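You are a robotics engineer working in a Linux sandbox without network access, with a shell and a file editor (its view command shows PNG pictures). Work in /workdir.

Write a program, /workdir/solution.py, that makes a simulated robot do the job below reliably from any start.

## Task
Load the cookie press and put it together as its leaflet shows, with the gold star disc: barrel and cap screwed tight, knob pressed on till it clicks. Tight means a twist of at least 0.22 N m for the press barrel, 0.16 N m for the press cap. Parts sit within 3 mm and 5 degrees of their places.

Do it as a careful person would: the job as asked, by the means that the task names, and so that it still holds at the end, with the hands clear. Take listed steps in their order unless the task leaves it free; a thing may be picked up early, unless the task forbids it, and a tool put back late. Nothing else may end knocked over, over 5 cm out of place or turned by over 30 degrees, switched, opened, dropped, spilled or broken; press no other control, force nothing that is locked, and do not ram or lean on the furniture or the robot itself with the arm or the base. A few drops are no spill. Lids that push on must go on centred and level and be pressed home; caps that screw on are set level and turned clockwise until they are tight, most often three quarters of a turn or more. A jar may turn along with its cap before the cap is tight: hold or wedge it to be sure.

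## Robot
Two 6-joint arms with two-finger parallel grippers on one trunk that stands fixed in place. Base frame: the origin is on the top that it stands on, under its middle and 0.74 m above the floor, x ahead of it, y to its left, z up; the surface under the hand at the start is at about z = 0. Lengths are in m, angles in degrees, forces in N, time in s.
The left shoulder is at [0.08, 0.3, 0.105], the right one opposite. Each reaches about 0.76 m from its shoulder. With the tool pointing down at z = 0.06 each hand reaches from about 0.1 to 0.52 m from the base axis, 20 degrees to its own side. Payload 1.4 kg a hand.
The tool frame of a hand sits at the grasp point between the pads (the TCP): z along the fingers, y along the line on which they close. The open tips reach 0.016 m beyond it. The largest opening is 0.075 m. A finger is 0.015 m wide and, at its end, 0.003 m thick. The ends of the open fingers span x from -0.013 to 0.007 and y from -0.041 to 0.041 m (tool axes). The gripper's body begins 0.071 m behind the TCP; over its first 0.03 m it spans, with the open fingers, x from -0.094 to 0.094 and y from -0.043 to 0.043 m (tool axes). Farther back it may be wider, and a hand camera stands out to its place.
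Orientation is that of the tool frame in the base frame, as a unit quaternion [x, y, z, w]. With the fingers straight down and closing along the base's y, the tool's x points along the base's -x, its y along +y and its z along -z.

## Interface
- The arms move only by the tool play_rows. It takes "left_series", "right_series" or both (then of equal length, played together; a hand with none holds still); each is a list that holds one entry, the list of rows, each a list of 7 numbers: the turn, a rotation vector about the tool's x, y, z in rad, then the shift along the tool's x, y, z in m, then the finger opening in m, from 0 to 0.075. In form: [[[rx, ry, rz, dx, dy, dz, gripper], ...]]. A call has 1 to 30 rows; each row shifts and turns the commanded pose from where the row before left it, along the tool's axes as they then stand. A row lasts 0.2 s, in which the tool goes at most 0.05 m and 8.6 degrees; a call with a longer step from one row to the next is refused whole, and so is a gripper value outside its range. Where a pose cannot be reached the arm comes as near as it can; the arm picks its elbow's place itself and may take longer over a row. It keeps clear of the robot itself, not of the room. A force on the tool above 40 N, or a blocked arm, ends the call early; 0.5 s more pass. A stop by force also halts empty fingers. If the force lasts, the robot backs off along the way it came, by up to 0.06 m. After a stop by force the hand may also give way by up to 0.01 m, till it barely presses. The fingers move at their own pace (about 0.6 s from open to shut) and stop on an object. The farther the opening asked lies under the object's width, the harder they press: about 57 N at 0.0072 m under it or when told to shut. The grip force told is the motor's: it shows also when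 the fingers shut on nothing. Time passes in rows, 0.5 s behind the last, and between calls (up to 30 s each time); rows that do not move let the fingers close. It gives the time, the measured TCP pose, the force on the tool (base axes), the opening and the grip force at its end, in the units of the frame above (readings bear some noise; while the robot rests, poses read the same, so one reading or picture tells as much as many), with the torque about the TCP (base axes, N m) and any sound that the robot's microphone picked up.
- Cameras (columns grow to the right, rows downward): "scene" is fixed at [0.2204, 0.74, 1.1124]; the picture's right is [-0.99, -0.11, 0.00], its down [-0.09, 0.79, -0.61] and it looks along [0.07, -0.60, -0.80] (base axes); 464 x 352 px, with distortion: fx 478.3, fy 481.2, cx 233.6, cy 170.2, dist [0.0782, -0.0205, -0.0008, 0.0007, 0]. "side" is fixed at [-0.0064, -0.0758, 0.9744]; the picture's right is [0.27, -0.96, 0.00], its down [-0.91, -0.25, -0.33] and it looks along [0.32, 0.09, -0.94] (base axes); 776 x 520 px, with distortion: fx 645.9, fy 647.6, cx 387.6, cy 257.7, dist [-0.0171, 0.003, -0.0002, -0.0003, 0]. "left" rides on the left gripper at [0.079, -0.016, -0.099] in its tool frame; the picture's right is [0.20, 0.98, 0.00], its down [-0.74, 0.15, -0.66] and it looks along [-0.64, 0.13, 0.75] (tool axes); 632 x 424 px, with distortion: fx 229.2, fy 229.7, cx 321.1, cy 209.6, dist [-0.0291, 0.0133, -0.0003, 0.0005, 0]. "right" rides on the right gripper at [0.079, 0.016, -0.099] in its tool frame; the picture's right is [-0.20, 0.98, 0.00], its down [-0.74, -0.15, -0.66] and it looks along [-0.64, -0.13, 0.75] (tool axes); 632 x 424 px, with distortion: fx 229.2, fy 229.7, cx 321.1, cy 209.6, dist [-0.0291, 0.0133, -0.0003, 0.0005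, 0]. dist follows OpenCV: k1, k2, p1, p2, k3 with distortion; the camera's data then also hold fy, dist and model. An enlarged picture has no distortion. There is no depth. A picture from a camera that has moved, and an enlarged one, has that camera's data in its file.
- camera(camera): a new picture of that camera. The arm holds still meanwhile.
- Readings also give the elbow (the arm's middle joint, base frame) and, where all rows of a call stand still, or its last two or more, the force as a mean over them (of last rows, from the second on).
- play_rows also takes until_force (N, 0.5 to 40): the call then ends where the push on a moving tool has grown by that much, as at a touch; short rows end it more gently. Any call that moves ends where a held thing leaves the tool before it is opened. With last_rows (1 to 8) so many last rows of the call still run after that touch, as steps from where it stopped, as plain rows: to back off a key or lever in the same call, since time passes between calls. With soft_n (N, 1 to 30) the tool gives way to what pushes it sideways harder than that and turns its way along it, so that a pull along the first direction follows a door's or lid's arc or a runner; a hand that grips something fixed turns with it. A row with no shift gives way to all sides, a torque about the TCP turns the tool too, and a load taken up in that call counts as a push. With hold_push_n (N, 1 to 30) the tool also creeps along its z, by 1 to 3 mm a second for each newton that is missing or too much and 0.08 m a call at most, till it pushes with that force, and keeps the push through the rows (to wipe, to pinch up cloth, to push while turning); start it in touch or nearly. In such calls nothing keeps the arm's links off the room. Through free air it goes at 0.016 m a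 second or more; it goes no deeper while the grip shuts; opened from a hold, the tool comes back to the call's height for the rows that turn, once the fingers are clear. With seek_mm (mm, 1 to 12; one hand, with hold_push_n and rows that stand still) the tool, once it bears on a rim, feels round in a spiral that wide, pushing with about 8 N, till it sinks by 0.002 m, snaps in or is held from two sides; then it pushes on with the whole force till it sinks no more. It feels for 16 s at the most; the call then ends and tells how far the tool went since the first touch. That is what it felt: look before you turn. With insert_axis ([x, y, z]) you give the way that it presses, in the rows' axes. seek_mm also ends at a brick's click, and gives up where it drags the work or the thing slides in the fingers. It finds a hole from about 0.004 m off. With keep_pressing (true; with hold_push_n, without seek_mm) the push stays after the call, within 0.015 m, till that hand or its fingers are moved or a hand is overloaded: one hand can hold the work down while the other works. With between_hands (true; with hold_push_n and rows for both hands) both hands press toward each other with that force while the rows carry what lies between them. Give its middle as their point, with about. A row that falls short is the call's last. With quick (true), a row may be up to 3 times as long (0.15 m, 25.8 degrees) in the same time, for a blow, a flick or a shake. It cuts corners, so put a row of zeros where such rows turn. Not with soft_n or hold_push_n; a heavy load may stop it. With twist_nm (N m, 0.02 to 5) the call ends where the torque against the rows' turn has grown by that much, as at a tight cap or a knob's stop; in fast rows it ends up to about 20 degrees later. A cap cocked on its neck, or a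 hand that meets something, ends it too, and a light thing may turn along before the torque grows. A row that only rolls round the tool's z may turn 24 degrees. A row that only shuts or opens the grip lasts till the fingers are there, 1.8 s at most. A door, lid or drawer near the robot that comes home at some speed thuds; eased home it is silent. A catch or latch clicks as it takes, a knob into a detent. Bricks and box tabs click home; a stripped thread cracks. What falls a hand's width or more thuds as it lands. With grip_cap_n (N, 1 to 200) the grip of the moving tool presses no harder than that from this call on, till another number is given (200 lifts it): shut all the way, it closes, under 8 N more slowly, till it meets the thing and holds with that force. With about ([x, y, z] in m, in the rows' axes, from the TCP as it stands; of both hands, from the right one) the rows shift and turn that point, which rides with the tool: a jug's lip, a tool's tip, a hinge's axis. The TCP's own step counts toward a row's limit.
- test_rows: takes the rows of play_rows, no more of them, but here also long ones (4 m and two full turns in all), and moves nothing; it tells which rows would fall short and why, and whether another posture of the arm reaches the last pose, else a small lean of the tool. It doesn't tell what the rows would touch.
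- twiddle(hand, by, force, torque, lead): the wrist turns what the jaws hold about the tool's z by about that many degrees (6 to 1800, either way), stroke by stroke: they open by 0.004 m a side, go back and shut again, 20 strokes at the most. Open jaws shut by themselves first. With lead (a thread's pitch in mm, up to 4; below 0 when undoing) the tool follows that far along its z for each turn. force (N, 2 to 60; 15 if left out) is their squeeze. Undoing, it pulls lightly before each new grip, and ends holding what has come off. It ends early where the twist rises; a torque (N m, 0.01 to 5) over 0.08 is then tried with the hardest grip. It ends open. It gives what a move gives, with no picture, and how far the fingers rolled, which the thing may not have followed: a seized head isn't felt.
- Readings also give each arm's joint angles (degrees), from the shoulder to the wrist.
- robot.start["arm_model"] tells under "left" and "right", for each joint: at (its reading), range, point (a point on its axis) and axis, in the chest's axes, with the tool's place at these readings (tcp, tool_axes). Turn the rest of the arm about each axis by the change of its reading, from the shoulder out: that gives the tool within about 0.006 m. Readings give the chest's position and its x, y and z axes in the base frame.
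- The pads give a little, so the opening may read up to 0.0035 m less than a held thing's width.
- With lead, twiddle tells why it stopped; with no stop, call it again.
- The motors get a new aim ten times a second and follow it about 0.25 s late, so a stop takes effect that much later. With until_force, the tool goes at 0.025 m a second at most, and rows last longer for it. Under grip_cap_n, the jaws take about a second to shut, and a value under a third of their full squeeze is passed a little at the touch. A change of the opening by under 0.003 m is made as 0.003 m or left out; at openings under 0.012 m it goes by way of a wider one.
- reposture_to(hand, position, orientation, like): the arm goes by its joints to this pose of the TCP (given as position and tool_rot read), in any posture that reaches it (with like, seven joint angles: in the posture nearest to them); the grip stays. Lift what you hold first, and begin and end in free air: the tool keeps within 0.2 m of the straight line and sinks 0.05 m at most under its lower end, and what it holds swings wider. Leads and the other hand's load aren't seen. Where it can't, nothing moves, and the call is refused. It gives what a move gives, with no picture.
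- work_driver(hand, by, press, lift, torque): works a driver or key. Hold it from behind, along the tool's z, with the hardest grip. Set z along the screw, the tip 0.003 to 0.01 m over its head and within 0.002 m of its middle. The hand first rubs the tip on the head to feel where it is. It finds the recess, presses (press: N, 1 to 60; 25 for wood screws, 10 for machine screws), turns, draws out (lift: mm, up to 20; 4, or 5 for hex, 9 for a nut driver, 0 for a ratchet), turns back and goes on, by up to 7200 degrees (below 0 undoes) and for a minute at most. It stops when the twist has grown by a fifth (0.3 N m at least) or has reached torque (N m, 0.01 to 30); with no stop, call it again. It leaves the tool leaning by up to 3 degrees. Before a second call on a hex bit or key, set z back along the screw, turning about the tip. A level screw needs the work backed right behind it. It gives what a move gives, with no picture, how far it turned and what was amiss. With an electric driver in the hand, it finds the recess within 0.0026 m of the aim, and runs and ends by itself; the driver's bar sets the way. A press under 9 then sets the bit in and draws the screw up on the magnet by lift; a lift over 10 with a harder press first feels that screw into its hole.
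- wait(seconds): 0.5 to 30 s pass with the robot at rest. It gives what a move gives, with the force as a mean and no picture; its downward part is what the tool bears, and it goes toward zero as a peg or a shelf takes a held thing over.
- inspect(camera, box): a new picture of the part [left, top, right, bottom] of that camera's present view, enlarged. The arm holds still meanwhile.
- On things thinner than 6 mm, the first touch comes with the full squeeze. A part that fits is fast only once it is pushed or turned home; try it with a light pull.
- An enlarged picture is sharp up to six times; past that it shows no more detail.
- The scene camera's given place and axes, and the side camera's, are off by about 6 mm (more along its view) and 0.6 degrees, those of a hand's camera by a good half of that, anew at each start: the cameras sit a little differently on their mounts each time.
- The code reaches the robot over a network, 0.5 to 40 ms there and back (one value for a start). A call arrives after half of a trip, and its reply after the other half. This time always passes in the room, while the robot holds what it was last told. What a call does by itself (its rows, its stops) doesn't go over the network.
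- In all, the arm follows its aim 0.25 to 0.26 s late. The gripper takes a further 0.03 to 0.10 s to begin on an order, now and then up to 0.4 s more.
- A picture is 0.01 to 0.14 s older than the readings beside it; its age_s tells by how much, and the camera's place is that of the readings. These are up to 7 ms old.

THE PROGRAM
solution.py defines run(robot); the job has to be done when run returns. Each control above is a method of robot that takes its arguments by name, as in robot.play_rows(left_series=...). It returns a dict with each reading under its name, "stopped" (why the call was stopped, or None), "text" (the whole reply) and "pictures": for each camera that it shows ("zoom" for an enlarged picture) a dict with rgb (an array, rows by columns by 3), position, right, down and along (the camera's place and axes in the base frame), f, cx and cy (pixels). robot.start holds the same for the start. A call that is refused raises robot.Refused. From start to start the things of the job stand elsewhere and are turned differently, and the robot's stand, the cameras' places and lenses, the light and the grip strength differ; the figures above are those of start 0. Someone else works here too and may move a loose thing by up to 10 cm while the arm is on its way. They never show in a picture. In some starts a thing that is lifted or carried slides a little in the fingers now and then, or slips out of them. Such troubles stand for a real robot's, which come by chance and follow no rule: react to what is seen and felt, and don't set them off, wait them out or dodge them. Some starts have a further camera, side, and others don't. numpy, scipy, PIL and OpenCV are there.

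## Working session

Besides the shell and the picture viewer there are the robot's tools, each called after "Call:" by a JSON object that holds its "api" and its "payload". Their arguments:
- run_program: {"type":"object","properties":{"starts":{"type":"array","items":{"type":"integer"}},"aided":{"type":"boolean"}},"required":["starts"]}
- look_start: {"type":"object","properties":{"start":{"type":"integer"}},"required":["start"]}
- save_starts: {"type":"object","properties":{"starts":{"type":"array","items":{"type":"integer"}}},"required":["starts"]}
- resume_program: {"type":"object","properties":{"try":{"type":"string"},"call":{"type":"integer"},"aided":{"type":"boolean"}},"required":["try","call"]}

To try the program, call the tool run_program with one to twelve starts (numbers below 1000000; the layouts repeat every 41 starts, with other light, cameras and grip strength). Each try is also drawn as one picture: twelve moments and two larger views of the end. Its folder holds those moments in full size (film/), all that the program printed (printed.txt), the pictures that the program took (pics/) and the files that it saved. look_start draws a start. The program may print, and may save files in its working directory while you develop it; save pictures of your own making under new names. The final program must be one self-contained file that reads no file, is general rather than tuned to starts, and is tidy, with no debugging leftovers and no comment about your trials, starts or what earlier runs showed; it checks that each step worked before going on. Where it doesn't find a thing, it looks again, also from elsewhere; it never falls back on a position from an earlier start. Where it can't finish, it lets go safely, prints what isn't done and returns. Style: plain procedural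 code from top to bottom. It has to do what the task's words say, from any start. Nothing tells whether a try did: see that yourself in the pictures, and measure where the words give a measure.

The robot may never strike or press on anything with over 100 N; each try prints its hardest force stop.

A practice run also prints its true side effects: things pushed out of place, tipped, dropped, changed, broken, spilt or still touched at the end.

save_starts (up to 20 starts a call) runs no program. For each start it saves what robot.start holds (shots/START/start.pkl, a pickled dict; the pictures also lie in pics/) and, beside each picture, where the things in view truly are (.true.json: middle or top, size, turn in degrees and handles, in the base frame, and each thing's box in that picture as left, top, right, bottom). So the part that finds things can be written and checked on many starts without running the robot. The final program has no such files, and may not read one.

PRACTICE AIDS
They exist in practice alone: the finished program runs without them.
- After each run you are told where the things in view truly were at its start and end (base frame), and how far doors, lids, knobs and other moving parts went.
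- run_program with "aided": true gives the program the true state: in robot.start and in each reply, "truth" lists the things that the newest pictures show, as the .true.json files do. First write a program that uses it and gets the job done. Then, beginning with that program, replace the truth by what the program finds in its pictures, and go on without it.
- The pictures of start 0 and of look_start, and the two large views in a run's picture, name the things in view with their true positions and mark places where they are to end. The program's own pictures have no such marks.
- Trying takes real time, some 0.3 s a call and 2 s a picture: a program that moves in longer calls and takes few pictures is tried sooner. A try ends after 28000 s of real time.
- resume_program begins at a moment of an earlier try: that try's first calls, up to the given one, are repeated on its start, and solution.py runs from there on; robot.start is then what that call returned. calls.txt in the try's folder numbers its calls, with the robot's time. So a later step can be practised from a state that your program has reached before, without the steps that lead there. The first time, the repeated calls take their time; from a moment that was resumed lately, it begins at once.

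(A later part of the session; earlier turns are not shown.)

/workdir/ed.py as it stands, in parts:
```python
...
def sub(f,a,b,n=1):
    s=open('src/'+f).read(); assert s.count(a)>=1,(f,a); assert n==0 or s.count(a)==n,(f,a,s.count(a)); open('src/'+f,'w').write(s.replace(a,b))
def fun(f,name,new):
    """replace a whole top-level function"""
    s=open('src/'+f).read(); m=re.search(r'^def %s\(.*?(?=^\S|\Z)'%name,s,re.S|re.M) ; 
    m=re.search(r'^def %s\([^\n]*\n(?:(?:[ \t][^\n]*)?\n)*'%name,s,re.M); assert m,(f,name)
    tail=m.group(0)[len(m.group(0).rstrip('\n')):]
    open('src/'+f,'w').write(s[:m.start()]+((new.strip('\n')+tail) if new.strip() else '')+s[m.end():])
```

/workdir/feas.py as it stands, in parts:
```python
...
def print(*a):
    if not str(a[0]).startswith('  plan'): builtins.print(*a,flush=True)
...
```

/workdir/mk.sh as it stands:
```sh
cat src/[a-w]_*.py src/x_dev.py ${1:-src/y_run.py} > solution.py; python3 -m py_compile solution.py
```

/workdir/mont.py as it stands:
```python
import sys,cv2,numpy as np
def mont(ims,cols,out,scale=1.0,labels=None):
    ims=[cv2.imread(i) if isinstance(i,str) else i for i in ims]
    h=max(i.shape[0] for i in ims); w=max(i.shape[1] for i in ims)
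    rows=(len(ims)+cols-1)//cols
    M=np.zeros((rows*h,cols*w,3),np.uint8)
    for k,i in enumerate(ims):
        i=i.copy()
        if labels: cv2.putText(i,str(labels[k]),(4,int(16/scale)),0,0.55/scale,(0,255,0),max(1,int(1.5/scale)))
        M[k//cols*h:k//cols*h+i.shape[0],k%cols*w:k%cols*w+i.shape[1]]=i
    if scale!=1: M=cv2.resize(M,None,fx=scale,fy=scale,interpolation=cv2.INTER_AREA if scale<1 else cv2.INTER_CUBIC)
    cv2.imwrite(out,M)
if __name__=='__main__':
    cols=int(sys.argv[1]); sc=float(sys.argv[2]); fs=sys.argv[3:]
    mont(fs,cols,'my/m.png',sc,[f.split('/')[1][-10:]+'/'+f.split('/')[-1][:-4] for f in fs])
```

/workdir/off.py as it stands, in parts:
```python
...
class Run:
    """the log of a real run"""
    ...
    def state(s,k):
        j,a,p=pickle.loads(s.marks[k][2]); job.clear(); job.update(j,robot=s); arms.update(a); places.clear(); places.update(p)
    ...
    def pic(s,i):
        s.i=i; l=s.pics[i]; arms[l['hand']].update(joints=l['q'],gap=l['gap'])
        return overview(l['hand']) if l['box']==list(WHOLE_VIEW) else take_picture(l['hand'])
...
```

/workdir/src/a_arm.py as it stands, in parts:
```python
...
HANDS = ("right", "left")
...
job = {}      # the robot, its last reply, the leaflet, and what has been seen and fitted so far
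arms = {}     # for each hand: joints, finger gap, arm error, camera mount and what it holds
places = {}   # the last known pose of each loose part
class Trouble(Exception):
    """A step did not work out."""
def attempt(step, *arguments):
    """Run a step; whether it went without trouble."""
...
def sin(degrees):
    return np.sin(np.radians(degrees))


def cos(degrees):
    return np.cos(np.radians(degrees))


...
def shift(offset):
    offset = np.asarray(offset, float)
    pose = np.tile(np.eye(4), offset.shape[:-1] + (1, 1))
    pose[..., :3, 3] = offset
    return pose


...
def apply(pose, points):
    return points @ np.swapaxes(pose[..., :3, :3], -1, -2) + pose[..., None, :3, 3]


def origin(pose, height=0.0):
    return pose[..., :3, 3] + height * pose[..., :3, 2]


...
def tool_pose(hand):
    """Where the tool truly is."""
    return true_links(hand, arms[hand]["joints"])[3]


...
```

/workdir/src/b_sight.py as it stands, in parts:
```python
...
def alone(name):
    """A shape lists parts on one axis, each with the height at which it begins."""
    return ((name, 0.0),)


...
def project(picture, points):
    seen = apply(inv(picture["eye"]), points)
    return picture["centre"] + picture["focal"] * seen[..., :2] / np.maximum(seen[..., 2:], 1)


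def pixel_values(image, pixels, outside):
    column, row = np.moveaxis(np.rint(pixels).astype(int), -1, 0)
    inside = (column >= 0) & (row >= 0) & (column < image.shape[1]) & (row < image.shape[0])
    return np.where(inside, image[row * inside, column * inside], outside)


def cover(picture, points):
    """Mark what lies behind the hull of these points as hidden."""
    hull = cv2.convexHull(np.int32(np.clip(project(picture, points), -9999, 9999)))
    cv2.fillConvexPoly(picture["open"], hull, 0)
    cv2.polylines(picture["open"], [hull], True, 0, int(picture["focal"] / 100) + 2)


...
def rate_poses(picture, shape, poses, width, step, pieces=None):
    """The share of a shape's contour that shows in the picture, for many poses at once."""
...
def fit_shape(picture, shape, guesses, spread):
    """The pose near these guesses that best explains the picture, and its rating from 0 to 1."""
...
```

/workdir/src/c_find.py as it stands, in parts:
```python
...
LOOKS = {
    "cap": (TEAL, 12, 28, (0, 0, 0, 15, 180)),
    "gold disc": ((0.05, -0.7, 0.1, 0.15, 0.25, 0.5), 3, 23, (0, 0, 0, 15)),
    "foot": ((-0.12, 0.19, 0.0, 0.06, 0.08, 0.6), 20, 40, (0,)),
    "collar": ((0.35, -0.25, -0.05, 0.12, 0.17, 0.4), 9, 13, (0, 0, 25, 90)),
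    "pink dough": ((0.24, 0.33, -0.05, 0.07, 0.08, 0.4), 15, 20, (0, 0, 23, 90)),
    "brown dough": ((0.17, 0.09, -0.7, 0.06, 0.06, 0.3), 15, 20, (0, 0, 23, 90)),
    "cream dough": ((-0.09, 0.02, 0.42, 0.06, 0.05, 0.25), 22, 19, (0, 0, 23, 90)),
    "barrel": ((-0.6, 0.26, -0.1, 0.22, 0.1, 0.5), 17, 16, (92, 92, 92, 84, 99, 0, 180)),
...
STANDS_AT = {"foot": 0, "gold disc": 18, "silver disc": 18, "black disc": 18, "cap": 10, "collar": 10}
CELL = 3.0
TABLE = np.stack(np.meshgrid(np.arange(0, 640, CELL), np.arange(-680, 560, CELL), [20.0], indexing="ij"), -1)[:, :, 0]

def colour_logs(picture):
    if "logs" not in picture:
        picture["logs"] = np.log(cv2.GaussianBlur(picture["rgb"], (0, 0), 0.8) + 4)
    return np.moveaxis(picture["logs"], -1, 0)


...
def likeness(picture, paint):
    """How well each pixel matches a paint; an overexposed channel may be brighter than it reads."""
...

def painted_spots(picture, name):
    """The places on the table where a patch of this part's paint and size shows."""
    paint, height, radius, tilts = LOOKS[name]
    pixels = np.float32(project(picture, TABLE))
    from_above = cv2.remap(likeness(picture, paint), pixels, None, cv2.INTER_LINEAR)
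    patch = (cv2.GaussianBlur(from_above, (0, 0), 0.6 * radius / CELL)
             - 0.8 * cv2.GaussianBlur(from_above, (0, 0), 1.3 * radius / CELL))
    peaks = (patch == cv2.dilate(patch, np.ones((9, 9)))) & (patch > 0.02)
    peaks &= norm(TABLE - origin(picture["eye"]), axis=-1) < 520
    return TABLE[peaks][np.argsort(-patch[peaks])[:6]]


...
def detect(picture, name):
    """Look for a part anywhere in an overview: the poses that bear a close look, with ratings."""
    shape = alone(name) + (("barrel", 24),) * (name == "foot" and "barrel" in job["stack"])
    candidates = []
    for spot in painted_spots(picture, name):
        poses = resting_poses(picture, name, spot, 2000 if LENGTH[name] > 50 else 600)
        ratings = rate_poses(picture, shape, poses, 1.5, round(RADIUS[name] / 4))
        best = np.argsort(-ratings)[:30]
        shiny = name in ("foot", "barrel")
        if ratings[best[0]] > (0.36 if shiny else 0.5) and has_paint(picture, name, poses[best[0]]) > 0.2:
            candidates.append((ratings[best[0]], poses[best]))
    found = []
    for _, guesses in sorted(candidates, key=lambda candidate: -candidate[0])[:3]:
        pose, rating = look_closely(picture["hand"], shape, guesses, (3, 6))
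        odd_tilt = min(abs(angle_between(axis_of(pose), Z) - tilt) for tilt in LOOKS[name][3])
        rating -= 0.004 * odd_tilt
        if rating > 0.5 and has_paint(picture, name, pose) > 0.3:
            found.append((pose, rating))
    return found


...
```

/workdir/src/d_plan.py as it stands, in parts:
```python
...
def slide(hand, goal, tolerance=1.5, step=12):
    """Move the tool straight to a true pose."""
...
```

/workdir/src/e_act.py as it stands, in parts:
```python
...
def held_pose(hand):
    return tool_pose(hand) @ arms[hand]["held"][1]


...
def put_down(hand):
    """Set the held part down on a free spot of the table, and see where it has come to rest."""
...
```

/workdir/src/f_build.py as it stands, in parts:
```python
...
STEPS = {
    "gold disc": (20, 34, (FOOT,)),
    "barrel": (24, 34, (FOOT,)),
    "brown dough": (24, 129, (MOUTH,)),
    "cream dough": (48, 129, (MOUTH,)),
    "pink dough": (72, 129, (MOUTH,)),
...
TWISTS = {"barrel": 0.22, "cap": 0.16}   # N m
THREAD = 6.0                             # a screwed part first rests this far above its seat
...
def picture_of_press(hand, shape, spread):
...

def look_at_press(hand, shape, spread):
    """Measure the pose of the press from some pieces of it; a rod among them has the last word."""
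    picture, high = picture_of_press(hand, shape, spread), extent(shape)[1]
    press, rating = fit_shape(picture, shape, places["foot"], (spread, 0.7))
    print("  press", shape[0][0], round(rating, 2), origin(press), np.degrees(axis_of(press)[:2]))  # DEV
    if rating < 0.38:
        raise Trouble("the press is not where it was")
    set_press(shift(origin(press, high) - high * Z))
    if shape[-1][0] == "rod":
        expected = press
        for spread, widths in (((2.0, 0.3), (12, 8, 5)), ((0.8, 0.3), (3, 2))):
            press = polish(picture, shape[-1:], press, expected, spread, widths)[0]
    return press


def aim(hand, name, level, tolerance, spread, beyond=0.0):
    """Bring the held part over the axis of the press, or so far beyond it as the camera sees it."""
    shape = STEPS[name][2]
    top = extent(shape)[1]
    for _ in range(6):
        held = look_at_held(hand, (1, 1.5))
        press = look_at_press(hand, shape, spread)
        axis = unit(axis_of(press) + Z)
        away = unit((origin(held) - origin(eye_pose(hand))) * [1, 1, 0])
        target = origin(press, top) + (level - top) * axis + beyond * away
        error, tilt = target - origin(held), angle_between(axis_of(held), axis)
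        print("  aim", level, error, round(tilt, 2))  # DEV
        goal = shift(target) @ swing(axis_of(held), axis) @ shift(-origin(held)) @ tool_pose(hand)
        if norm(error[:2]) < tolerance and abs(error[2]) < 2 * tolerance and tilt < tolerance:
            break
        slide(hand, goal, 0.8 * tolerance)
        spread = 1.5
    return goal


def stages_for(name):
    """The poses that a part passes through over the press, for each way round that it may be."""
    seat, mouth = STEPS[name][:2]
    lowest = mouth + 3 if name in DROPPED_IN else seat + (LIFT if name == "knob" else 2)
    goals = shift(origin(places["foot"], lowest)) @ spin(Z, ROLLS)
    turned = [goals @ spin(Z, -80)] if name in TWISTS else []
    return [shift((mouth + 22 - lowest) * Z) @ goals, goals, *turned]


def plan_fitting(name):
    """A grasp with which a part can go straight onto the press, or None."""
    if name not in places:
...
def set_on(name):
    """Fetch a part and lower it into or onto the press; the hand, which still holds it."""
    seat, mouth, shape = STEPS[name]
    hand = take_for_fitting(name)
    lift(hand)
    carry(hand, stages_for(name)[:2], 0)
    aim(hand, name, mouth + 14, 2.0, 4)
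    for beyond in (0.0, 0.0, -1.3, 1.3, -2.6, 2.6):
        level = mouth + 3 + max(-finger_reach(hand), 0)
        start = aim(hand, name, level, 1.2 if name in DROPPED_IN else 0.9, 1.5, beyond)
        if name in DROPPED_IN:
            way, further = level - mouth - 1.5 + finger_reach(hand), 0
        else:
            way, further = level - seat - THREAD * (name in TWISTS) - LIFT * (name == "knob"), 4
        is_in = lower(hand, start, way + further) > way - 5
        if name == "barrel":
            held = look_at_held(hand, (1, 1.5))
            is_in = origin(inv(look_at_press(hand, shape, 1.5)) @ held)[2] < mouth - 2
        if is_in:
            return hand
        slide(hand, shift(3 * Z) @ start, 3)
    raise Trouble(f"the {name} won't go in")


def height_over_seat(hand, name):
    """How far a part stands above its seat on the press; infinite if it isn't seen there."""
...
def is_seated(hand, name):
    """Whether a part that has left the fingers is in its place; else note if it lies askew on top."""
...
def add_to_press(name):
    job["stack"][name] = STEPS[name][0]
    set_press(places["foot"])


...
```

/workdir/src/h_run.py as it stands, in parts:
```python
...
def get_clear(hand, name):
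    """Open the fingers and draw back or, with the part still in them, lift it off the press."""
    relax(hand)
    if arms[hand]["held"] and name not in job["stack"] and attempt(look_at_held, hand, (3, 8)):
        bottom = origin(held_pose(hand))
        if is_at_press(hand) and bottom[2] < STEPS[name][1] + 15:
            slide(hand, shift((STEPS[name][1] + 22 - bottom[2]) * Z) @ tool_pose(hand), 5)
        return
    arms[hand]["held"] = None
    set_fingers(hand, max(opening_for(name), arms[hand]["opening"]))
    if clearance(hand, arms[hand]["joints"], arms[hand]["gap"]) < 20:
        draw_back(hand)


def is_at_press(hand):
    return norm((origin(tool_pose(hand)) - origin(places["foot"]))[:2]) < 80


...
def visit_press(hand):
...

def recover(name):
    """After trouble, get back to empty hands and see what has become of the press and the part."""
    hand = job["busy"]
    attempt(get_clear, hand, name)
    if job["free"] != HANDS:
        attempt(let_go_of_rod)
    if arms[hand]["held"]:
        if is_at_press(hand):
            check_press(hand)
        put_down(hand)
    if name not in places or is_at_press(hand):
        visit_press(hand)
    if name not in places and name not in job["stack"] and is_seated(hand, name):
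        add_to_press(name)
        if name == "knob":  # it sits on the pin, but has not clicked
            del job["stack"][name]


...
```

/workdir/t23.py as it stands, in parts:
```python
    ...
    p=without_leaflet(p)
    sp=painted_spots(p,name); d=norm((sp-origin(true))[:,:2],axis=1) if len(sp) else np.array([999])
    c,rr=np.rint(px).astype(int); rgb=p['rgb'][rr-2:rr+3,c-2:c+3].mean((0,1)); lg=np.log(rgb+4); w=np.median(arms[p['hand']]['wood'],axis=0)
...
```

View /workdir/my/m.png

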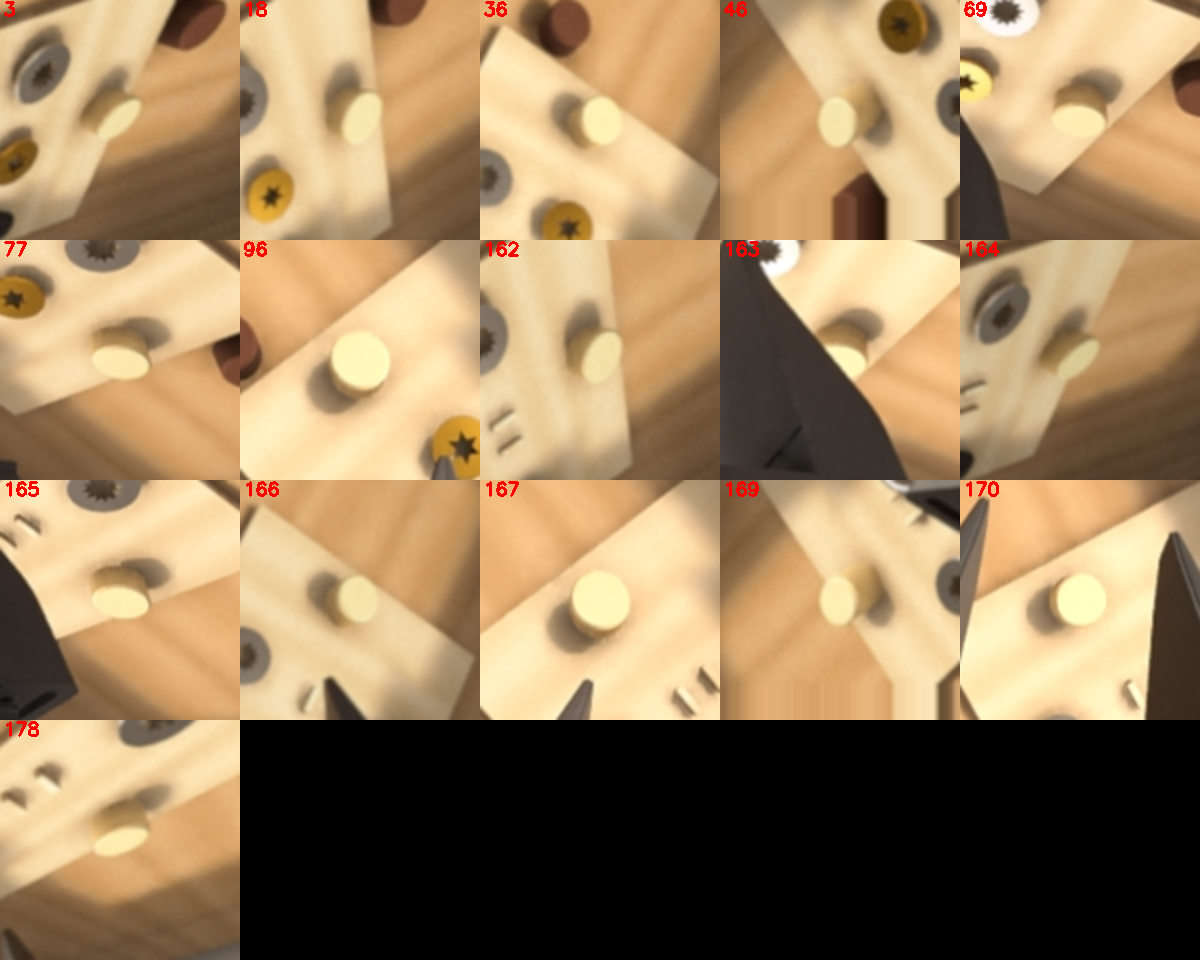

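```bash
cd /workdir && grep -l "survey_view" *.py; cat $(grep -l "survey_view" t*.py | tail -1); cat ed.py
```

```text
solution.py
t6.py
exec(open('/workdir/off.py').read())
POSE={**pickle.load(open('my/pose_a.pk','rb')),**pickle.load(open('my/pose_b.pk','rb'))}
for n in [int(a) for a in sys.argv[2:]]:
    begin(n); R=job['robot']; W=[]; t=time.time()
    for h in HANDS:
        for k in range(5):
            R.at(h,('wide',k)); survey_view(h,W)
    L=job['leaflet']; T=TRUTH[n]['cookie press leaflet']; c=place_sighted_parts(); o=[]
    for name in LOOKS:
        if name not in places: o.append(name+' MISSING'); continue
        if tmid(n,name) is None: continue
        e=norm(origin(places[name],LENGTH[name]/2)-tmid(n,name)); a=angle_between(axis_of(places[name]),axis_of(POSE[n,name][0])) if (n,name) in POSE else 0
        if 'dough' in name or 'disc' in name or name=='collar': a=min(a,180-a)
        if e>8 or a>6: o.append(f'{name} {e:.0f}mm {a:.0f}deg')
    print(n,(origin(L)-np.array(T['centre'])*[1000,1000,0]+[96.5,0,0])[:2].round(),round(time.time()-t),R.n,[int(v) for v in c.values()],len(job['sightings']),o,flush=True)
import re
def sub(f,a,b,n=1):
    s=open('src/'+f).read(); assert s.count(a)>=1,(f,a); assert n==0 or s.count(a)==n,(f,a,s.count(a)); open('src/'+f,'w').write(s.replace(a,b))
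def fun(f,name,new):
    """replace a whole top-level function"""
    s=open('src/'+f).read(); m=re.search(r'^def %s\(.*?(?=^\S|\Z)'%name,s,re.S|re.M) ; 
    m=re.search(r'^def %s\([^\n]*\n(?:(?:[ \t][^\n]*)?\n)*'%name,s,re.M); assert m,(f,name)
    tail=m.group(0)[len(m.group(0).rstrip('\n')):]
    open('src/'+f,'w').write(s[:m.start()]+((new.strip('\n')+tail) if new.strip() else '')+s[m.end():])
```

```bash
cd /workdir && cat > e9.py <<'E'
from ed import *
fun('c_find.py','painted_spots','''
def peaks(scores, least, count):
    """The places on the table with the highest scores in their neighbourhoods."""
    tops = (scores == cv2.dilate(scores, np.ones((9, 9)))) & (scores > least)
    return list(TABLE[tops][np.argsort(-scores[tops])[:count]])


def likely_spots(picture, name):
    """Where a patch of a part's paint and size shows or, on a ground of that paint, its outline."""
    paint, height, radius, tilts = LOOKS[name]
    eye, pixels = origin(picture["eye"]), np.float32(project(picture, TABLE))
    from_above = cv2.remap(likeness(picture, paint), pixels, None, cv2.INTER_LINEAR)
    patch, ground = (cv2.GaussianBlur(from_above, (0, 0), share * radius / CELL) for share in (0.6, 1.3))
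    is_near = norm(TABLE - eye, axis=-1) < 520
    painted, outline = is_near & (patch > 0.15), np.zeros(patch.shape)
    if name in PALE and painted.any():
        rays = TABLE[painted] - eye
        poses = shift(eye + rays * (height + 5 - eye[2]) / rays[:, 2:] - height * Z)
        outline[painted] = rate_poses(picture, alone(name), poses, 2.0, 6)
    return peaks((patch - 0.8 * ground) * is_near, 0.02, 6) + peaks(outline, 0.4, 3)
''')
sub('c_find.py','painted_spots(picture, name):\n        poses','likely_spots(picture, name):\n        poses')
sub('c_find.py','CELL = 3.0\n','PALE = ("cream dough", "plunger")  # hard to tell from the dough board by paint\nCELL = 3.0\n')
sub('c_find.py','(-0.09, 0.02, 0.42, 0.06, 0.05, 0.25)','(-0.11, 0.03, 0.45, 0.08, 0.06, 0.28)')
sub('c_find.py','''    candidates = []
    for spot''','''    candidates, found = [], []
    for spot''')
sub('c_find.py','''    found = []
    for _, guesses in sorted(candidates, key=lambda candidate: -candidate[0])[:3]:
''','''    for _, guesses in sorted(candidates, key=lambda candidate: -candidate[0])[:3]:
        if any(norm(origin(pose, 10) - origin(guesses[0], 10)) < 8 for pose, rating in found):
            continue
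''')
E
python3 e9.py && sed -i 's/painted_spots/likely_spots/; s/sp=likely_spots(p,name);/sp=np.array(likely_spots(p,name));/' t23.py && time python3 t23.py 036_start2 "cream dough"
```

```text
3 15 right range 546 rgb [242. 224. 167.] rel [-0.17  0.07  0.53] spot 8 9 31.0 None None
18 32 right range 456 rgb [248. 232. 174.] rel [-0.18  0.08  0.57] spot 6 9 13.0 0.5796055793762207 0.6960472
36 51 right range 428 rgb [254. 241. 179.] rel [-0.19  0.07  0.61] spot 6 9 11.0 0.6479310393333435 0.73711175
46 62 right range 570 rgb [246. 229. 170.] rel [-0.17  0.07  0.56] spot 2 7 70.0 None None
69 95 left range 401 rgb [255. 237. 177.] rel [-0.18  0.07  0.61] spot 6 9 14.0 0.5870126485824585 0.6724644
77 104 left range 491 rgb [253. 232. 174.] rel [-0.17  0.07  0.59] spot 6 9 17.0 0.7085731029510498 0.7642145
96 125 left range 335 rgb [255. 248. 186.] rel [-0.23  0.07  0.66] spot 6 8 4.0 0.8327964544296265 0.66516346
162 427 right range 456 rgb [243. 226. 167.] rel [-0.17  0.06  0.54] spot 6 8 13.0 0.6391511559486389 0.6866358
163 431 left range 399 rgb [239. 233. 179.] rel [-0.23  0.09  0.6 ] spot 6 8 15.0 0.5878378748893738 0.64833695
164 435 right range 547 rgb [217. 201. 149.] rel [-0.17  0.07  0.43] spot 1 8 71.0 None None
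165 438 left range 491 rgb [255. 239. 179.] rel [-0.19  0.07  0.62] spot 6 8 17.0 0.7110915184020996 0.70529103
166 441 right range 430 rgb [246. 227. 168.] rel [-0.17  0.06  0.55] spot 6 9 9.0 0.6401657462120056 0.68374354
167 445 left range 338 rgb [255. 249. 186.] rel [-0.23  0.07  0.66] spot 6 8 4.0 0.8068857192993164 0.67186636
169 452 right range 572 rgb [254. 238. 178.] rel [-0.18  0.08  0.6 ] spot 0 7 73.0 None None
170 455 left range 349 rgb [254. 254. 195.] rel [-0.25  0.09  0.68] spot 6 9 4.0 0.8209161758422852 0.59231156
178 473 right range 416 rgb [254. 237. 175.] rel [-0.17  0.07  0.59] spot 6 9 24.0 0.6801772713661194 0.8418078
real	0m4.658s
user	0m4.473s
sys	0m0.163s
```

```bash
cd /workdir && cat > t24.py <<'E'
from off import *
import off
for run in sys.argv[1:]:
    r=Run(run); r.state(0); foot=places['foot'].copy()
    for i,l in enumerate(r.pics):
        if l['tag'] is not None or tuple(l['box'])==(0,0,632,424) or 'detect' not in l['by']: continue
        p=r.pic(i); px=project(p,origin(foot,17)[None])[0]
        if norm(px-np.array(p['rgb'].shape[1::-1])/2)>60: continue
        off.picture_of_press=lambda *a: p
        print(run,i,'range %.0f'%norm(origin(foot)-origin(p['eye'])),end=' '); height_over_seat(l['hand'],'gold disc')
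E
python3 t24.py 036_start1 036_start2 036_start3 036_start5
```

```text
036_start1 4 range 360   height gold disc [309.95 -74.71   1.99] rest 0.82 0.60 [0. 0.] part 0.77 0.57 [ 0. -1.] paint 0.00
036_start1 8 range 360   height gold disc [310.12 -74.63   2.07] rest 0.80 0.56 [0. 0.] part 0.77 0.61 [0. 8.] paint 0.00
036_start1 15 range 385   height gold disc [309.55 -74.89   1.55] rest 0.89 0.68 [0. 0.] part 0.77 0.58 [-1.5  6.5] paint 0.00
036_start1 18 range 385   height gold disc [309.46 -74.85   1.67] rest 0.88 0.64 [0. 0.] part 0.77 0.57 [1.5 8. ] paint 0.00
036_start1 32 range 356   height gold disc [306.97 -75.25   0.46] rest 0.56 0.46 [0. 0.] part 0.63 0.51 [1.5 7. ] paint 0.00
036_start1 34 range 356   height gold disc [306.98 -75.24   0.48] rest 0.56 0.46 [0. 0.] part 0.63 0.51 [1.5 6. ] paint 0.00
036_start1 61 range 408   height gold disc [309.04 -77.35  -2.08] rest 0.89 0.58 [0. 0.] part 0.70 0.59 [-0.5  6.5] paint 0.00
036_start1 63 range 408   height gold disc [309.12 -77.29  -1.91] rest 0.85 0.55 [0. 0.] part 0.85 0.51 [1.5 7. ] paint 0.00
036_start1 65 range 408   height gold disc [309.2  -77.31  -1.96] rest 0.89 0.57 [0. 0.] part 0.84 0.50 [1.  7.5] paint 0.00
036_start1 70 range 379   height gold disc [310.12 -75.1   -1.21] rest 0.89 0.67 [0. 0.] part 0.72 0.63 [-1.5  5.5] paint 0.00
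036_start1 83 range 427   height gold disc [309.81 -78.13  -0.23] rest 0.73 0.51 [0. 0.] part 0.72 0.54 [-1. -3.] paint 0.00
036_start1 87 range 427   height gold disc [310.17 -78.45   0.05] rest 0.77 0.54 [0. 0.] part 0.73 0.52 [0.  7.5] paint 0.00
036_start2 4 range 414   height gold disc [337.67  23.86  -0.61] rest 0.88 0.59 [0. 0.] part 0.74 0.56 [ 0.5 -7.5] paint 0.02
036_start2 8 range 414   height gold disc [337.98  23.96  -0.64] rest 0.91 0.61 [0. 0.] part 0.83 0.63 [1.  7.5] paint 0.00
036_start2 11 range 414   height gold disc [337.97  23.91  -0.57] rest 0.91 0.61 [0. 0.] part 0.86 0.65 [1.  7.5] paint 0.00
036_start2 19 range 399   height gold disc [337.91  24.97   0.23] rest 0.89 0.68 [0. 0.] part 0.73 0.57 [1. 8.] paint 0.00
036_start2 24 range 399   height gold disc [337.91  24.93   0.09] rest 0.89 0.67 [0. 0.] part 0.77 0.57 [1.5 7.5] paint 0.00
036_start2 28 range 399   height gold disc [337.88  24.85   0.1 ] rest 0.87 0.66 [0. 0.] part 0.76 0.58 [1. 8.] paint 0.00
036_start2 47 range 409   height gold disc [337.14  25.4   -0.59] rest 0.89 0.64 [0. 0.] part 0.67 0.55 [1.5 6.5] paint 0.00
036_start2 73 range 398   height gold disc [338.2   23.93  -0.82] rest 0.92 0.65 [0. 0.] part 0.85 0.63 [0. 8.] paint 0.00
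036_start2 78 range 403   height gold disc [338.26  25.44  -0.07] rest 0.90 0.68 [0. 0.] part 0.72 0.57 [ 0.  -1.5] paint 0.00
036_start2 84 range 403   height gold disc [338.05  25.5    0.2 ] rest 0.84 0.63 [0. 0.] part 0.76 0.60 [ 0.  -1.5] paint 0.00
036_start2 87 range 403   height gold disc [338.29  25.58  -0.17] rest 0.91 0.69 [0. 0.] part 0.73 0.58 [ 0. -2.] paint 0.00
036_start3 4 range 440   height gold disc [388.16  30.53  -0.16] rest 0.89 0.58 [0. 0.] part 0.80 0.59 [-0.5 -2. ] paint 0.01
036_start3 12 range 440   height gold disc [388.64  30.66  -0.2 ] rest 0.91 0.61 [0. 0.] part 0.84 0.62 [0.5 7.5] paint 0.00
036_start3 44 range 422   height gold disc [387.3   31.38   0.02] rest 0.90 0.64 [0. 0.] part 0.72 0.57 [-0.5  7.5] paint 0.00
036_start3 67 range 414   height gold disc [387.48  31.37   1.49] rest 0.86 0.61 [0. 0.] part 0.86 0.63 [0.5 7.5] paint 0.00
036_start3 92 range 382   height gold disc [386.2   29.46   0.56] rest 0.90 0.64 [0. 0.] part 0.71 0.58 [ 0.  -1.5] paint 0.00
036_start5 4 range 378   height gold disc [314.97 -39.36   1.2 ] rest 0.86 0.62 [0. 0.] part 0.69 0.55 [-2. -8.] paint 0.00
036_start5 21 range 384   height gold disc [314.82 -37.54   0.3 ] rest 0.88 0.64 [0. 0.] part 0.74 0.52 [-1.  6.] paint 0.00
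036_start5 56 range 404   height gold disc [316.15 -39.43  -0.99] rest 0.92 0.61 [0. 0.] part 0.79 0.58 [-0.5  7. ] paint 0.00
036_start5 65 range 384   height gold disc [315.57 -38.37  -0.69] rest 0.87 0.68 [0. 0.] part 0.78 0.65 [ 0.  -6.5] paint 0.00
036_start5 70 range 384   height gold disc [315.54 -38.29  -0.81] rest 0.84 0.65 [0. 0.] part 0.77 0.66 [-1.5  6. ] paint 0.00
036_start5 82 range 412   height gold disc [316.31 -38.83  -0.25] rest 0.76 0.57 [0. 0.] part 0.66 0.50 [-1.5 -3. ] paint 0.00
036_start5 84 range 412   height gold disc [316.47 -39.23  -0.54] rest 0.79 0.58 [0. 0.] part 0.65 0.41 [-1.  8.] paint 0.00
```

```bash
cd /workdir && cat > e9.py <<'E'
from ed import *
fun('f_build.py','height_over_seat','''
def shows_hole(picture, press):
    """Whether the dark hole in the foot shows, which the disc would cover."""
    ring = apply(press, np.array([(13 * cos(turn), 13 * sin(turn), 24) for turn in range(0, 360, 10)]))
    reddish, bluish, level = np.median(arms[picture["hand"]]["wood"], axis=0)
    red = np.median(pixel_values(colour_logs(picture)[0], project(picture, ring), 0))
    print("  hole %.2f" % (red - level - reddish))  # DEV
    return red < level + reddish - 0.9


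def height_over_seat(hand, name):
    """How far a part stands above its seat on the press; infinite if it isn't seen there."""
    part = ((name, STEPS[name][0]),)
    rest = tuple(piece for piece in job["stack"].items() if piece[0] != name)
    picture = picture_of_press(hand, rest + part, 2)
    press = fit_shape(picture, rest + part, places["foot"], (3, 0.7))[0]
    offsets = np.array([(0, y, z) for y in np.arange(-2, 2.1, 0.5) for z in np.arange(-8, 8.1, 0.5)])
    poses, width = press @ shift(offsets), max(picture["focal"] / 300, 1.2)
    below, above = (rate_poses(picture, rest + part, poses, width, 1.5, pieces) for pieces in (rest, part))
    print("  height", name, origin(press), "rest %.2f %.2f" % (below.max(), np.median(below)), offsets[below.argmax()][1:], "part %.2f %.2f" % (above.max(), np.median(above)), offsets[above.argmax()][1:])  # DEV
    if above.max() < 0.45 or name == "gold disc" and shows_hole(picture, press):
        return np.inf
    return (offsets[above.argmax()] - offsets[below.argmax()])[2]
''')
sub('f_build.py','''def look_at_press(hand, shape, spread):''','''def look_at_press(hand, shape, spread, least=0.38):''')
sub('f_build.py','''    if rating < 0.38:
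        raise Trouble("the press is not''','''    if rating < least:
        raise Trouble("the press is not''')
sub('f_build.py','''        press = look_at_press(hand, shape, spread)
        axis''','''        press = look_at_press(hand, shape, spread, 0.3 if name == "barrel" else 0.38)
        axis''')
sub('f_build.py','look_at_press(hand, shape, 1.5)) @ held)','look_at_press(hand, shape, 1.0, 0)) @ held)')
sub('h_run.py','''        bottom = origin(held_pose(hand))
        if is_at_press(hand) and bottom[2] < STEPS[name][1] + 15:
            slide(hand, shift((STEPS[name][1] + 22 - bottom[2]) * Z) @ tool_pose(hand), 5)
        return
''','''        seat, mouth = STEPS[name][:2]
        bottom = origin(inv(places["foot"]) @ held_pose(hand))
        if name in TWISTS and norm(bottom[:2]) < 5 and bottom[2] < seat + THREAD + 2:
            add_to_press(name)  # its thread has caught, and it would take the press along
        else:
            if is_at_press(hand) and bottom[2] < mouth + 15:
                slide(hand, shift((mouth + 22 - bottom[2]) * Z) @ tool_pose(hand), 5)
            return
''')
fun('h_run.py','recover','''
def recover(name):
    """After trouble, get back to empty hands and see what has become of the press and the part."""
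    hand = job["busy"]
    was_at_press = is_at_press(hand)
    attempt(get_clear, hand, name)
    if job["free"] != HANDS:
        attempt(let_go_of_rod)
    if arms[hand]["held"]:
        put_down(hand)
    if was_at_press:
        visit_press(hand)
        if name not in places and name != "knob" and is_seated(hand, name):
            add_to_press(name)
''')
E
python3 e9.py; python3 t24.py 036_start1 036_start2 036_start3 036_start5 | grep hole | tr '\n' ' '; cat > t25.py <<'E'
from off import *
import off
for run in sys.argv[2:]:
    r=Run(run); name=sys.argv[1]
    k=[k for k,m in enumerate(r.marks) if m[1]==name][0]; r.state(k)
    for i,l in enumerate(r.pics):
        if 'height_over_seat' in l['by'] and r.marks[k-1][0]<l['call']<=r.marks[k][0]:
            p=r.pic(i); off.picture_of_press=lambda *a: p; places['foot']=l['foot']; height_over_seat(l['hand'],name)
E
python3 t25.py "gold disc" 036_start1 036_start2 036_start3 036_start5
```

```text
  hole -1.02   hole -1.01   hole -1.24   hole -1.24   hole -0.20   hole -0.25   hole -0.94   hole -1.02   hole -0.88   hole -1.11   hole -1.25   hole -1.20   hole -1.05   hole -1.08   hole -1.06   hole -1.12   hole -1.28   hole -1.18   hole -1.23   hole -1.13   hole -1.18   hole -1.12   hole -1.18   hole -0.91   hole -1.20   hole -0.98   hole -1.21   hole -1.46   hole -0.97   hole -1.10   hole -0.87   hole -0.99   hole -0.97   hole -1.04   hole -1.02   height gold disc [312.53 -76.78   2.39] rest 0.81 0.40 [0. 0.] part 0.94 0.49 [0.5 0. ]
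  hole -0.07
  height gold disc [338.8   22.38   1.76] rest 0.86 0.46 [0. 0.] part 0.84 0.58 [0. 0.]
  hole 0.43
  height gold disc [388.09  30.95   1.82] rest 0.89 0.49 [0. 0.] part 0.92 0.57 [ 0.  -0.5]
  hole 0.32
  height gold disc [317.03 -40.63   1.42] rest 0.87 0.47 [0. 0.] part 0.87 0.55 [0.5 0.5]
  hole -0.34
```

```bash
cd /workdir && cat > e9.py <<'E'
from ed import *
sub('f_build.py','reddish - 0.9','reddish - 0.7')
sub('h_run.py','''        if name not in places and name != "knob" and is_seated(hand, name):
            add_to_press(name)
''','''        if name not in places and is_seated(hand, name):
            add_to_press(name)
            if name == "knob":  # it sits on the pin, but has not clicked
                del job["stack"][name]
''')
E
python3 e9.py; sh mk.sh
```

```text
(no output)
```

Call:
{"api": "run_program", "payload": {"starts": [3,7,11,15,19,23]}}

```text
start 3: the program ran to its end; ended at 899 s after 809 calls; force stops 0; side effects: none; picture: runs/037_start3/film.png
truly, at the start (base frame, m): cookie press foot middle [0.387, 0.031, 0.017], turned -38.0 degrees; gold star disc middle [0.367, 0.173, 0.02], turned -86.0 degrees; brown dough round middle [0.459, 0.278, 0.022], turned 124.0 degrees; cream dough round middle [0.361, 0.252, 0.022], turned -86.0 degrees; pink dough round middle [0.196, 0.135, 0.012], turned -58.0 degrees; press plunger middle [0.273, 0.007, 0.042], turned -43.0 degrees; orange stop collar middle [0.316, -0.23, 0.017], turned 116.0 degrees; press barrel middle [0.459, -0.19, 0.034], turned 120.0 degrees; press cap middle [0.35, -0.145, 0.018], turned -90.0 degrees; plunger knob middle [0.169, -0.15, 0.015], turned 79.0 degrees; dough board middle [0.364, 0.212, 0.009], turned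 -86.0 degrees; black cross disc middle [0.448, 0.179, 0.02], turned -86.0 degrees; press parts board middle [0.355, -0.18, 0.005], turned -90.0 degrees; silver sun disc middle [0.285, 0.167, 0.02], turned -86.0 degrees; cookie press leaflet middle [0.627, 0.02, 0.133], turned -90.0 degrees
truly, at the end (base frame, m): cookie press foot middle [0.382, 0.052, 0.017], turned -114.0 degrees; gold star disc middle [0.381, 0.052, 0.022], turned -177.0 degrees; brown dough round middle [0.383, 0.052, 0.036], turned 49.0 degrees; cream dough round middle [0.383, 0.052, 0.06], turned -155.0 degrees; pink dough round middle [0.382, 0.051, 0.084], turned -124.0 degrees; press plunger middle [0.383, 0.052, 0.137], turned -66.0 degrees; orange stop collar middle [0.383, 0.051, 0.142], turned 147.0 degrees; press barrel middle [0.382, 0.052, 0.076], turned -83.0 degrees; press cap middle [0.382, 0.052, 0.127], turned 61.0 degrees; plunger knob middle [0.169, -0.15, 0.015], turned 79.0 degrees; dough board middle [0.364, 0.212, 0.009], turned -86.0 degrees; silver sun disc middle [0.285, 0.167, 0.02], turned -86.0 degrees; press parts board middle [0.355, -0.18, 0.005], turned -90.0 degrees; black cross disc middle [0.448, 0.179, 0.02], turned -86.0 degrees; yellow t-shirt middle [0.147, -0.794, 0.026], its own corners (two of the hem, then the upper outer ends) [[0.033, -0.815, 0.002], [0.114, -0.815, 0.001], [0.165, -0.737, 0.004], [0.151, -0.799, 0.027]], the middle of its top edge [0.058, -0.759, 0.004], 23% lying open
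[781] trouble: no hand can take the knob
[785] trouble: no hand can take the knob
[789] trouble: no hand can take the knob
[793] trouble: no hand can take the knob
[797] trouble: no hand can take the knob
[802] trouble: no hand can take the knob
[809] not done: knob

start 7: the program ran to its end; ended at 518 s after 462 calls; force stops 0; side effects: none; picture: runs/037_start7/film.png
truly, at the start (base frame, m): cookie press foot middle [0.246, -0.068, 0.017], turned -50.0 degrees; gold star disc middle [0.261, 0.075, 0.02], turned -92.0 degrees; brown dough round middle [0.149, 0.192, 0.022], turned -92.0 degrees; cream dough round middle [0.247, 0.149, 0.022], turned -136.0 degrees; pink dough round middle [0.345, 0.152, 0.022], turned -92.0 degrees; press plunger middle [0.135, -0.17, 0.045], turned -92.0 degrees; orange stop collar middle [0.25, -0.33, 0.017], turned -90.0 degrees; press barrel middle [0.42, -0.36, 0.026], turned -128.0 degrees; press cap middle [0.25, -0.245, 0.018], turned -90.0 degrees; press parts board middle [0.255, -0.28, 0.005], turned -90.0 degrees; black cross disc middle [0.343, 0.072, 0.02], turned -92.0 degrees; dough board middle [0.262, 0.114, 0.009], turned -92.0 degrees; cookie press leaflet middle [0.521, -0.064, 0.133], turned -89.0 degrees; silver sun disc middle [0.179, 0.077, 0.02], turned -92.0 degrees
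truly, at the end (base frame, m): cookie press foot middle [0.232, -0.062, 0.017], turned -97.0 degrees; gold star disc middle [0.231, -0.062, 0.022], turned -136.0 degrees; brown dough round middle [0.231, -0.062, 0.036], turned -111.0 degrees; cream dough round middle [0.247, 0.151, 0.022], turned -141.0 degrees; pink dough round middle [0.345, 0.152, 0.022], turned -92.0 degrees; press plunger middle [0.135, -0.17, 0.045], turned -92.0 degrees; orange stop collar middle [0.25, -0.33, 0.017], turned -90.0 degrees; press barrel middle [0.232, -0.062, 0.076], turned 4.0 degrees; press cap middle [0.25, -0.245, 0.018], turned -90.0 degrees; press parts board middle [0.255, -0.28, 0.005], turned -90.0 degrees; dough board middle [0.262, 0.114, 0.009], turned -92.0 degrees; silver sun disc middle [0.179, 0.077, 0.02], turned -92.0 degrees; black cross disc middle [0.343, 0.072, 0.02], turned -92.0 degrees
[439] trouble: the right hand did not get there: stopped in row 5 (right hand): the held thing left the tool; the commanded pose is now the measured one
[440] trouble: the right hand has no way to set the cream dough down
[441] trouble: the right hand has no way to set the cream dough down
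[442] trouble: the right hand has no way to set the cream dough down
[443] trouble: the right hand has no way to set the cream dough down
[444] trouble: the right hand has no way to set the cream dough down
[445] trouble: the right hand has no way to set the cream dough down
[462] not done: cream dough, pink dough, plunger, cap, collar, knob

start 11: the program ran to its end; ended at 540 s after 504 calls; force stops 0; side effects: none; picture: runs/037_start11/film.png
truly, at the start (base frame, m): cookie press foot middle [0.278, -0.062, 0.017], turned 28.0 degrees; gold star disc middle [0.305, 0.13, 0.02], turned -90.0 degrees; brown dough round middle [0.462, 0.271, 0.012], turned -10.0 degrees; cream dough round middle [0.305, 0.21, 0.022], turned -90.0 degrees; pink dough round middle [0.139, 0.192, 0.012], turned -177.0 degrees; press plunger middle [0.208, -0.312, 0.052], turned -20.0 degrees; orange stop collar middle [0.354, -0.262, 0.017], turned -82.0 degrees; press barrel middle [0.284, -0.349, 0.03], turned -53.0 degrees; press cap middle [0.267, -0.218, 0.018], turned 9.0 degrees; plunger knob middle [0.139, -0.22, 0.015], turned -2.0 degrees; press parts board middle [0.305, -0.23, 0.005], turned -90.0 degrees; dough board middle [0.305, 0.17, 0.009], turned -90.0 degrees; black cross disc middle [0.387, 0.13, 0.02], turned -90.0 degrees; silver sun disc middle [0.223, 0.13, 0.02], turned -90.0 degrees; cookie press leaflet middle [0.578, -0.054, 0.133], turned -90.0 degrees
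truly, at the end (base frame, m): cookie press foot middle [0.269, -0.055, 0.017], turned -17.0 degrees; gold star disc middle [0.268, -0.055, 0.022], turned -159.0 degrees; brown dough round middle [0.268, -0.056, 0.036], turned -64.0 degrees; cream dough round middle [0.269, -0.056, 0.06], turned -127.0 degrees; pink dough round middle [0.139, 0.192, 0.012], turned -177.0 degrees; press plunger middle [0.208, -0.312, 0.052], turned -20.0 degrees; orange stop collar middle [0.354, -0.262, 0.017], turned -82.0 degrees; press barrel middle [0.269, -0.055, 0.076], turned -79.0 degrees; press cap middle [0.267, -0.218, 0.018], turned 9.0 degrees; press parts board middle [0.305, -0.23, 0.005], turned -90.0 degrees; dough board middle [0.305, 0.17, 0.009], turned -90.0 degrees; silver sun disc middle [0.223, 0.13, 0.02], turned -90.0 degrees; black cross disc middle [0.387, 0.13, 0.02], turned -90.0 degrees
[448] trouble: the right hand did not get there: out of reach
[456] trouble: the right hand did not get there: out of reach
[468] trouble: the right hand did not get there: out of reach
[478] trouble: the right hand did not get there: out of reach
[485] trouble: the right hand did not get there: out of reach
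[498] trouble: the right hand did not get there: out of reach
[504] not done: pink dough, plunger, cap, collar, knob

start 15: the program ran to its end; ended at 998 s after 938 calls; force stops 0; side effects: none; picture: runs/037_start15/film.png
truly, at the start (base frame, m): cookie press foot middle [0.325, 0.039, 0.017], turned -84.0 degrees; gold star disc middle [0.355, 0.18, 0.02], turned -90.0 degrees; brown dough round middle [0.233, 0.113, 0.012], turned -16.0 degrees; cream dough round middle [0.31, 0.246, 0.022], turned -66.0 degrees; pink dough round middle [0.287, 0.326, 0.012], turned 120.0 degrees; press plunger middle [0.351, -0.072, 0.042], turned -174.0 degrees; orange stop collar middle [0.35, -0.23, 0.017], turned -90.0 degrees; press barrel middle [0.47, -0.172, 0.036], turned -94.0 degrees; press cap middle [0.35, -0.145, 0.018], turned -90.0 degrees; plunger knob middle [0.272, -0.062, 0.019], turned 180.0 degrees; dough board middle [0.355, 0.22, 0.009], turned -90.0 degrees; black cross disc middle [0.437, 0.18, 0.02], turned -90.0 degrees; press parts board middle [0.355, -0.18, 0.005], turned -90.0 degrees; silver sun disc middle [0.273, 0.18, 0.02], turned -90.0 degrees; cookie press leaflet middle [0.627, 0.02, 0.133], turned -90.0 degrees
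truly, at the end (base frame, m): cookie press foot middle [0.315, 0.042, 0.017], turned -148.0 degrees; gold star disc middle [0.314, 0.041, 0.022], turned -175.0 degrees; brown dough round middle [0.315, 0.041, 0.036], turned -36.0 degrees; cream dough round middle [0.315, 0.043, 0.06], turned -142.0 degrees; pink dough round middle [0.315, 0.043, 0.084], turned -3.0 degrees; press plunger middle [0.315, 0.042, 0.137], turned 180.0 degrees; orange stop collar middle [0.315, 0.042, 0.142], turned -34.0 degrees; press barrel middle [0.315, 0.042, 0.076], turned -30.0 degrees; press cap middle [0.315, 0.042, 0.127], turned 53.0 degrees; plunger knob middle [0.315, 0.043, 0.183], turned 129.0 degrees; dough board middle [0.355, 0.22, 0.009], turned -90.0 degrees; silver sun disc middle [0.273, 0.18, 0.02], turned -90.0 degrees; press parts board middle [0.355, -0.18, 0.005], turned -90.0 degrees; black cross disc middle [0.437, 0.18, 0.02], turned -90.0 degrees; yellow t-shirt middle [0.147, -0.794, 0.026], its own corners (two of the hem, then the upper outer ends) [[0.033, -0.815, 0.002], [0.114, -0.815, 0.001], [0.165, -0.737, 0.004], [0.151, -0.799, 0.027]], the middle of its top edge [0.058, -0.759, 0.004], 23% lying open
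[629] trouble: the left arm has no room to turn
[632] trouble: the left arm can't reach that far
[938] the cookie press is loaded and put together

start 19: the program ran to its end; ended at 1048 s after 960 calls; force stops 0; side effects: none; picture: runs/037_start19/film.png
truly, at the start (base frame, m): cookie press foot middle [0.258, -0.111, 0.017], turned -164.0 degrees; gold star disc middle [0.323, 0.03, 0.02], turned -87.0 degrees; brown dough round middle [0.24, 0.146, 0.022], turned -173.0 degrees; cream dough round middle [0.318, 0.109, 0.022], turned -87.0 degrees; pink dough round middle [0.408, 0.181, 0.012], turned -171.0 degrees; press plunger middle [0.361, -0.436, 0.042], turned -23.0 degrees; orange stop collar middle [0.3, -0.38, 0.017], turned -90.0 degrees; press barrel middle [0.425, -0.209, 0.03], turned 61.0 degrees; press cap middle [0.342, -0.3, 0.018], turned 3.0 degrees; plunger knob middle [0.174, -0.223, 0.016], turned 132.0 degrees; press parts board middle [0.305, -0.33, 0.005], turned -90.0 degrees; cookie press leaflet middle [0.577, -0.13, 0.133], turned -90.0 degrees; dough board middle [0.32, 0.07, 0.009], turned -87.0 degrees; black cross disc middle [0.404, 0.035, 0.02], turned -87.0 degrees; silver sun disc middle [0.241, 0.025, 0.02], turned -87.0 degrees
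truly, at the end (base frame, m): cookie press foot middle [0.251, -0.096, 0.017], turned 129.0 degrees; gold star disc middle [0.251, -0.096, 0.022], turned -179.0 degrees; brown dough round middle [0.251, -0.095, 0.036], turned 123.0 degrees; cream dough round middle [0.251, -0.096, 0.06], turned -132.0 degrees; pink dough round middle [0.25, -0.095, 0.084], turned 114.0 degrees; press plunger middle [0.25, -0.096, 0.137], turned 9.0 degrees; orange stop collar middle [0.251, -0.096, 0.142], turned 2.0 degrees; press barrel middle [0.251, -0.096, 0.076], turned -63.0 degrees; press cap middle [0.251, -0.096, 0.127], turned -177.0 degrees; plunger knob middle [0.25, -0.096, 0.183], turned -46.0 degrees; press parts board middle [0.305, -0.33, 0.005], turned -90.0 degrees; dough board middle [0.32, 0.07, 0.009], turned -87.0 degrees; cookie press leaflet middle [0.577, -0.13, 0.133], turned -90.0 degrees; silver sun disc middle [0.241, 0.025, 0.02], turned -87.0 degrees; black cross disc middle [0.404, 0.035, 0.02], turned -87.0 degrees
[960] the cookie press is loaded and put together

start 23: the program ran to its end; ended at 834 s after 757 calls; force stops 0; side effects: none; picture: runs/037_start23/film.png
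truly, at the start (base frame, m): cookie press foot middle [0.265, -0.173, 0.017], turned -145.0 degrees; gold star disc middle [0.255, -0.02, 0.02], turned -90.0 degrees; brown dough round middle [0.12, 0.093, 0.019], turned 157.0 degrees; cream dough round middle [0.209, 0.063, 0.022], turned -173.0 degrees; pink dough round middle [0.391, 0.097, 0.018], turned -107.0 degrees; press plunger middle [0.381, -0.502, 0.042], turned -78.0 degrees; orange stop collar middle [0.26, -0.415, 0.017], turned 92.0 degrees; press barrel middle [0.164, -0.453, 0.034], turned 3.0 degrees; press cap middle [0.25, -0.345, 0.018], turned -90.0 degrees; plunger knob middle [0.159, -0.347, 0.025], turned 12.0 degrees; press parts board middle [0.255, -0.38, 0.005], turned -90.0 degrees; dough board middle [0.255, 0.02, 0.009], turned -90.0 degrees; black cross disc middle [0.337, -0.02, 0.02], turned -90.0 degrees; silver sun disc middle [0.173, -0.02, 0.02], turned -90.0 degrees; yellow t-shirt middle [0.047, -0.994, 0.026], its own corners (two of the hem, then the upper outer ends) [[-0.067, -1.015, 0.002], [0.014, -1.015, 0.001], [0.065, -0.937, 0.004], [0.051, -0.999, 0.027]], the middle of its top edge [-0.042, -0.959, 0.004], 23% lying open
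truly, at the end (base frame, m): cookie press foot middle [0.199, 0.354, 0.017], turned -90.0 degrees; gold star disc middle [0.198, 0.354, 0.022], turned -63.0 degrees; brown dough round middle [0.198, 0.354, 0.036], turned 138.0 degrees; cream dough round middle [0.199, 0.353, 0.06], turned -101.0 degrees; pink dough round middle [0.199, 0.353, 0.084], turned -43.0 degrees; press plunger middle [0.381, -0.502, 0.042], turned -78.0 degrees; orange stop collar middle [0.26, -0.415, 0.017], turned 92.0 degrees; press barrel middle [0.199, 0.354, 0.076], turned 131.0 degrees; press cap middle [0.25, -0.345, 0.018], turned -90.0 degrees; plunger knob middle [0.159, -0.347, 0.025], turned 12.0 degrees; press parts board middle [0.255, -0.38, 0.005], turned -90.0 degrees; cookie press leaflet middle [0.502, -0.195, 0.133], turned -91.0 degrees; dough board middle [0.255, 0.02, 0.009], turned -90.0 degrees; silver sun disc middle [0.173, -0.02, 0.02], turned -90.0 degrees; black cross disc middle [0.337, -0.02, 0.02], turned -90.0 degrees
[247] trouble: the turn was stopped: out of reach
[250] trouble: the right hand did not get there: out of reach
[584] trouble: the left arm finds no way
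[601] trouble: the left arm finds no way
[625] trouble: the left arm finds no way
[647] trouble: the left arm finds no way
[669] trouble: the left arm finds no way
[694] trouble: the left arm finds no way
[705] trouble: the left hand did not get there: it met something
[725] trouble: the left arm finds no way
[736] trouble: the left hand did not get there: it met something
[756] trouble: the left arm finds no way
[757] not done: plunger, cap, collar, knob
```

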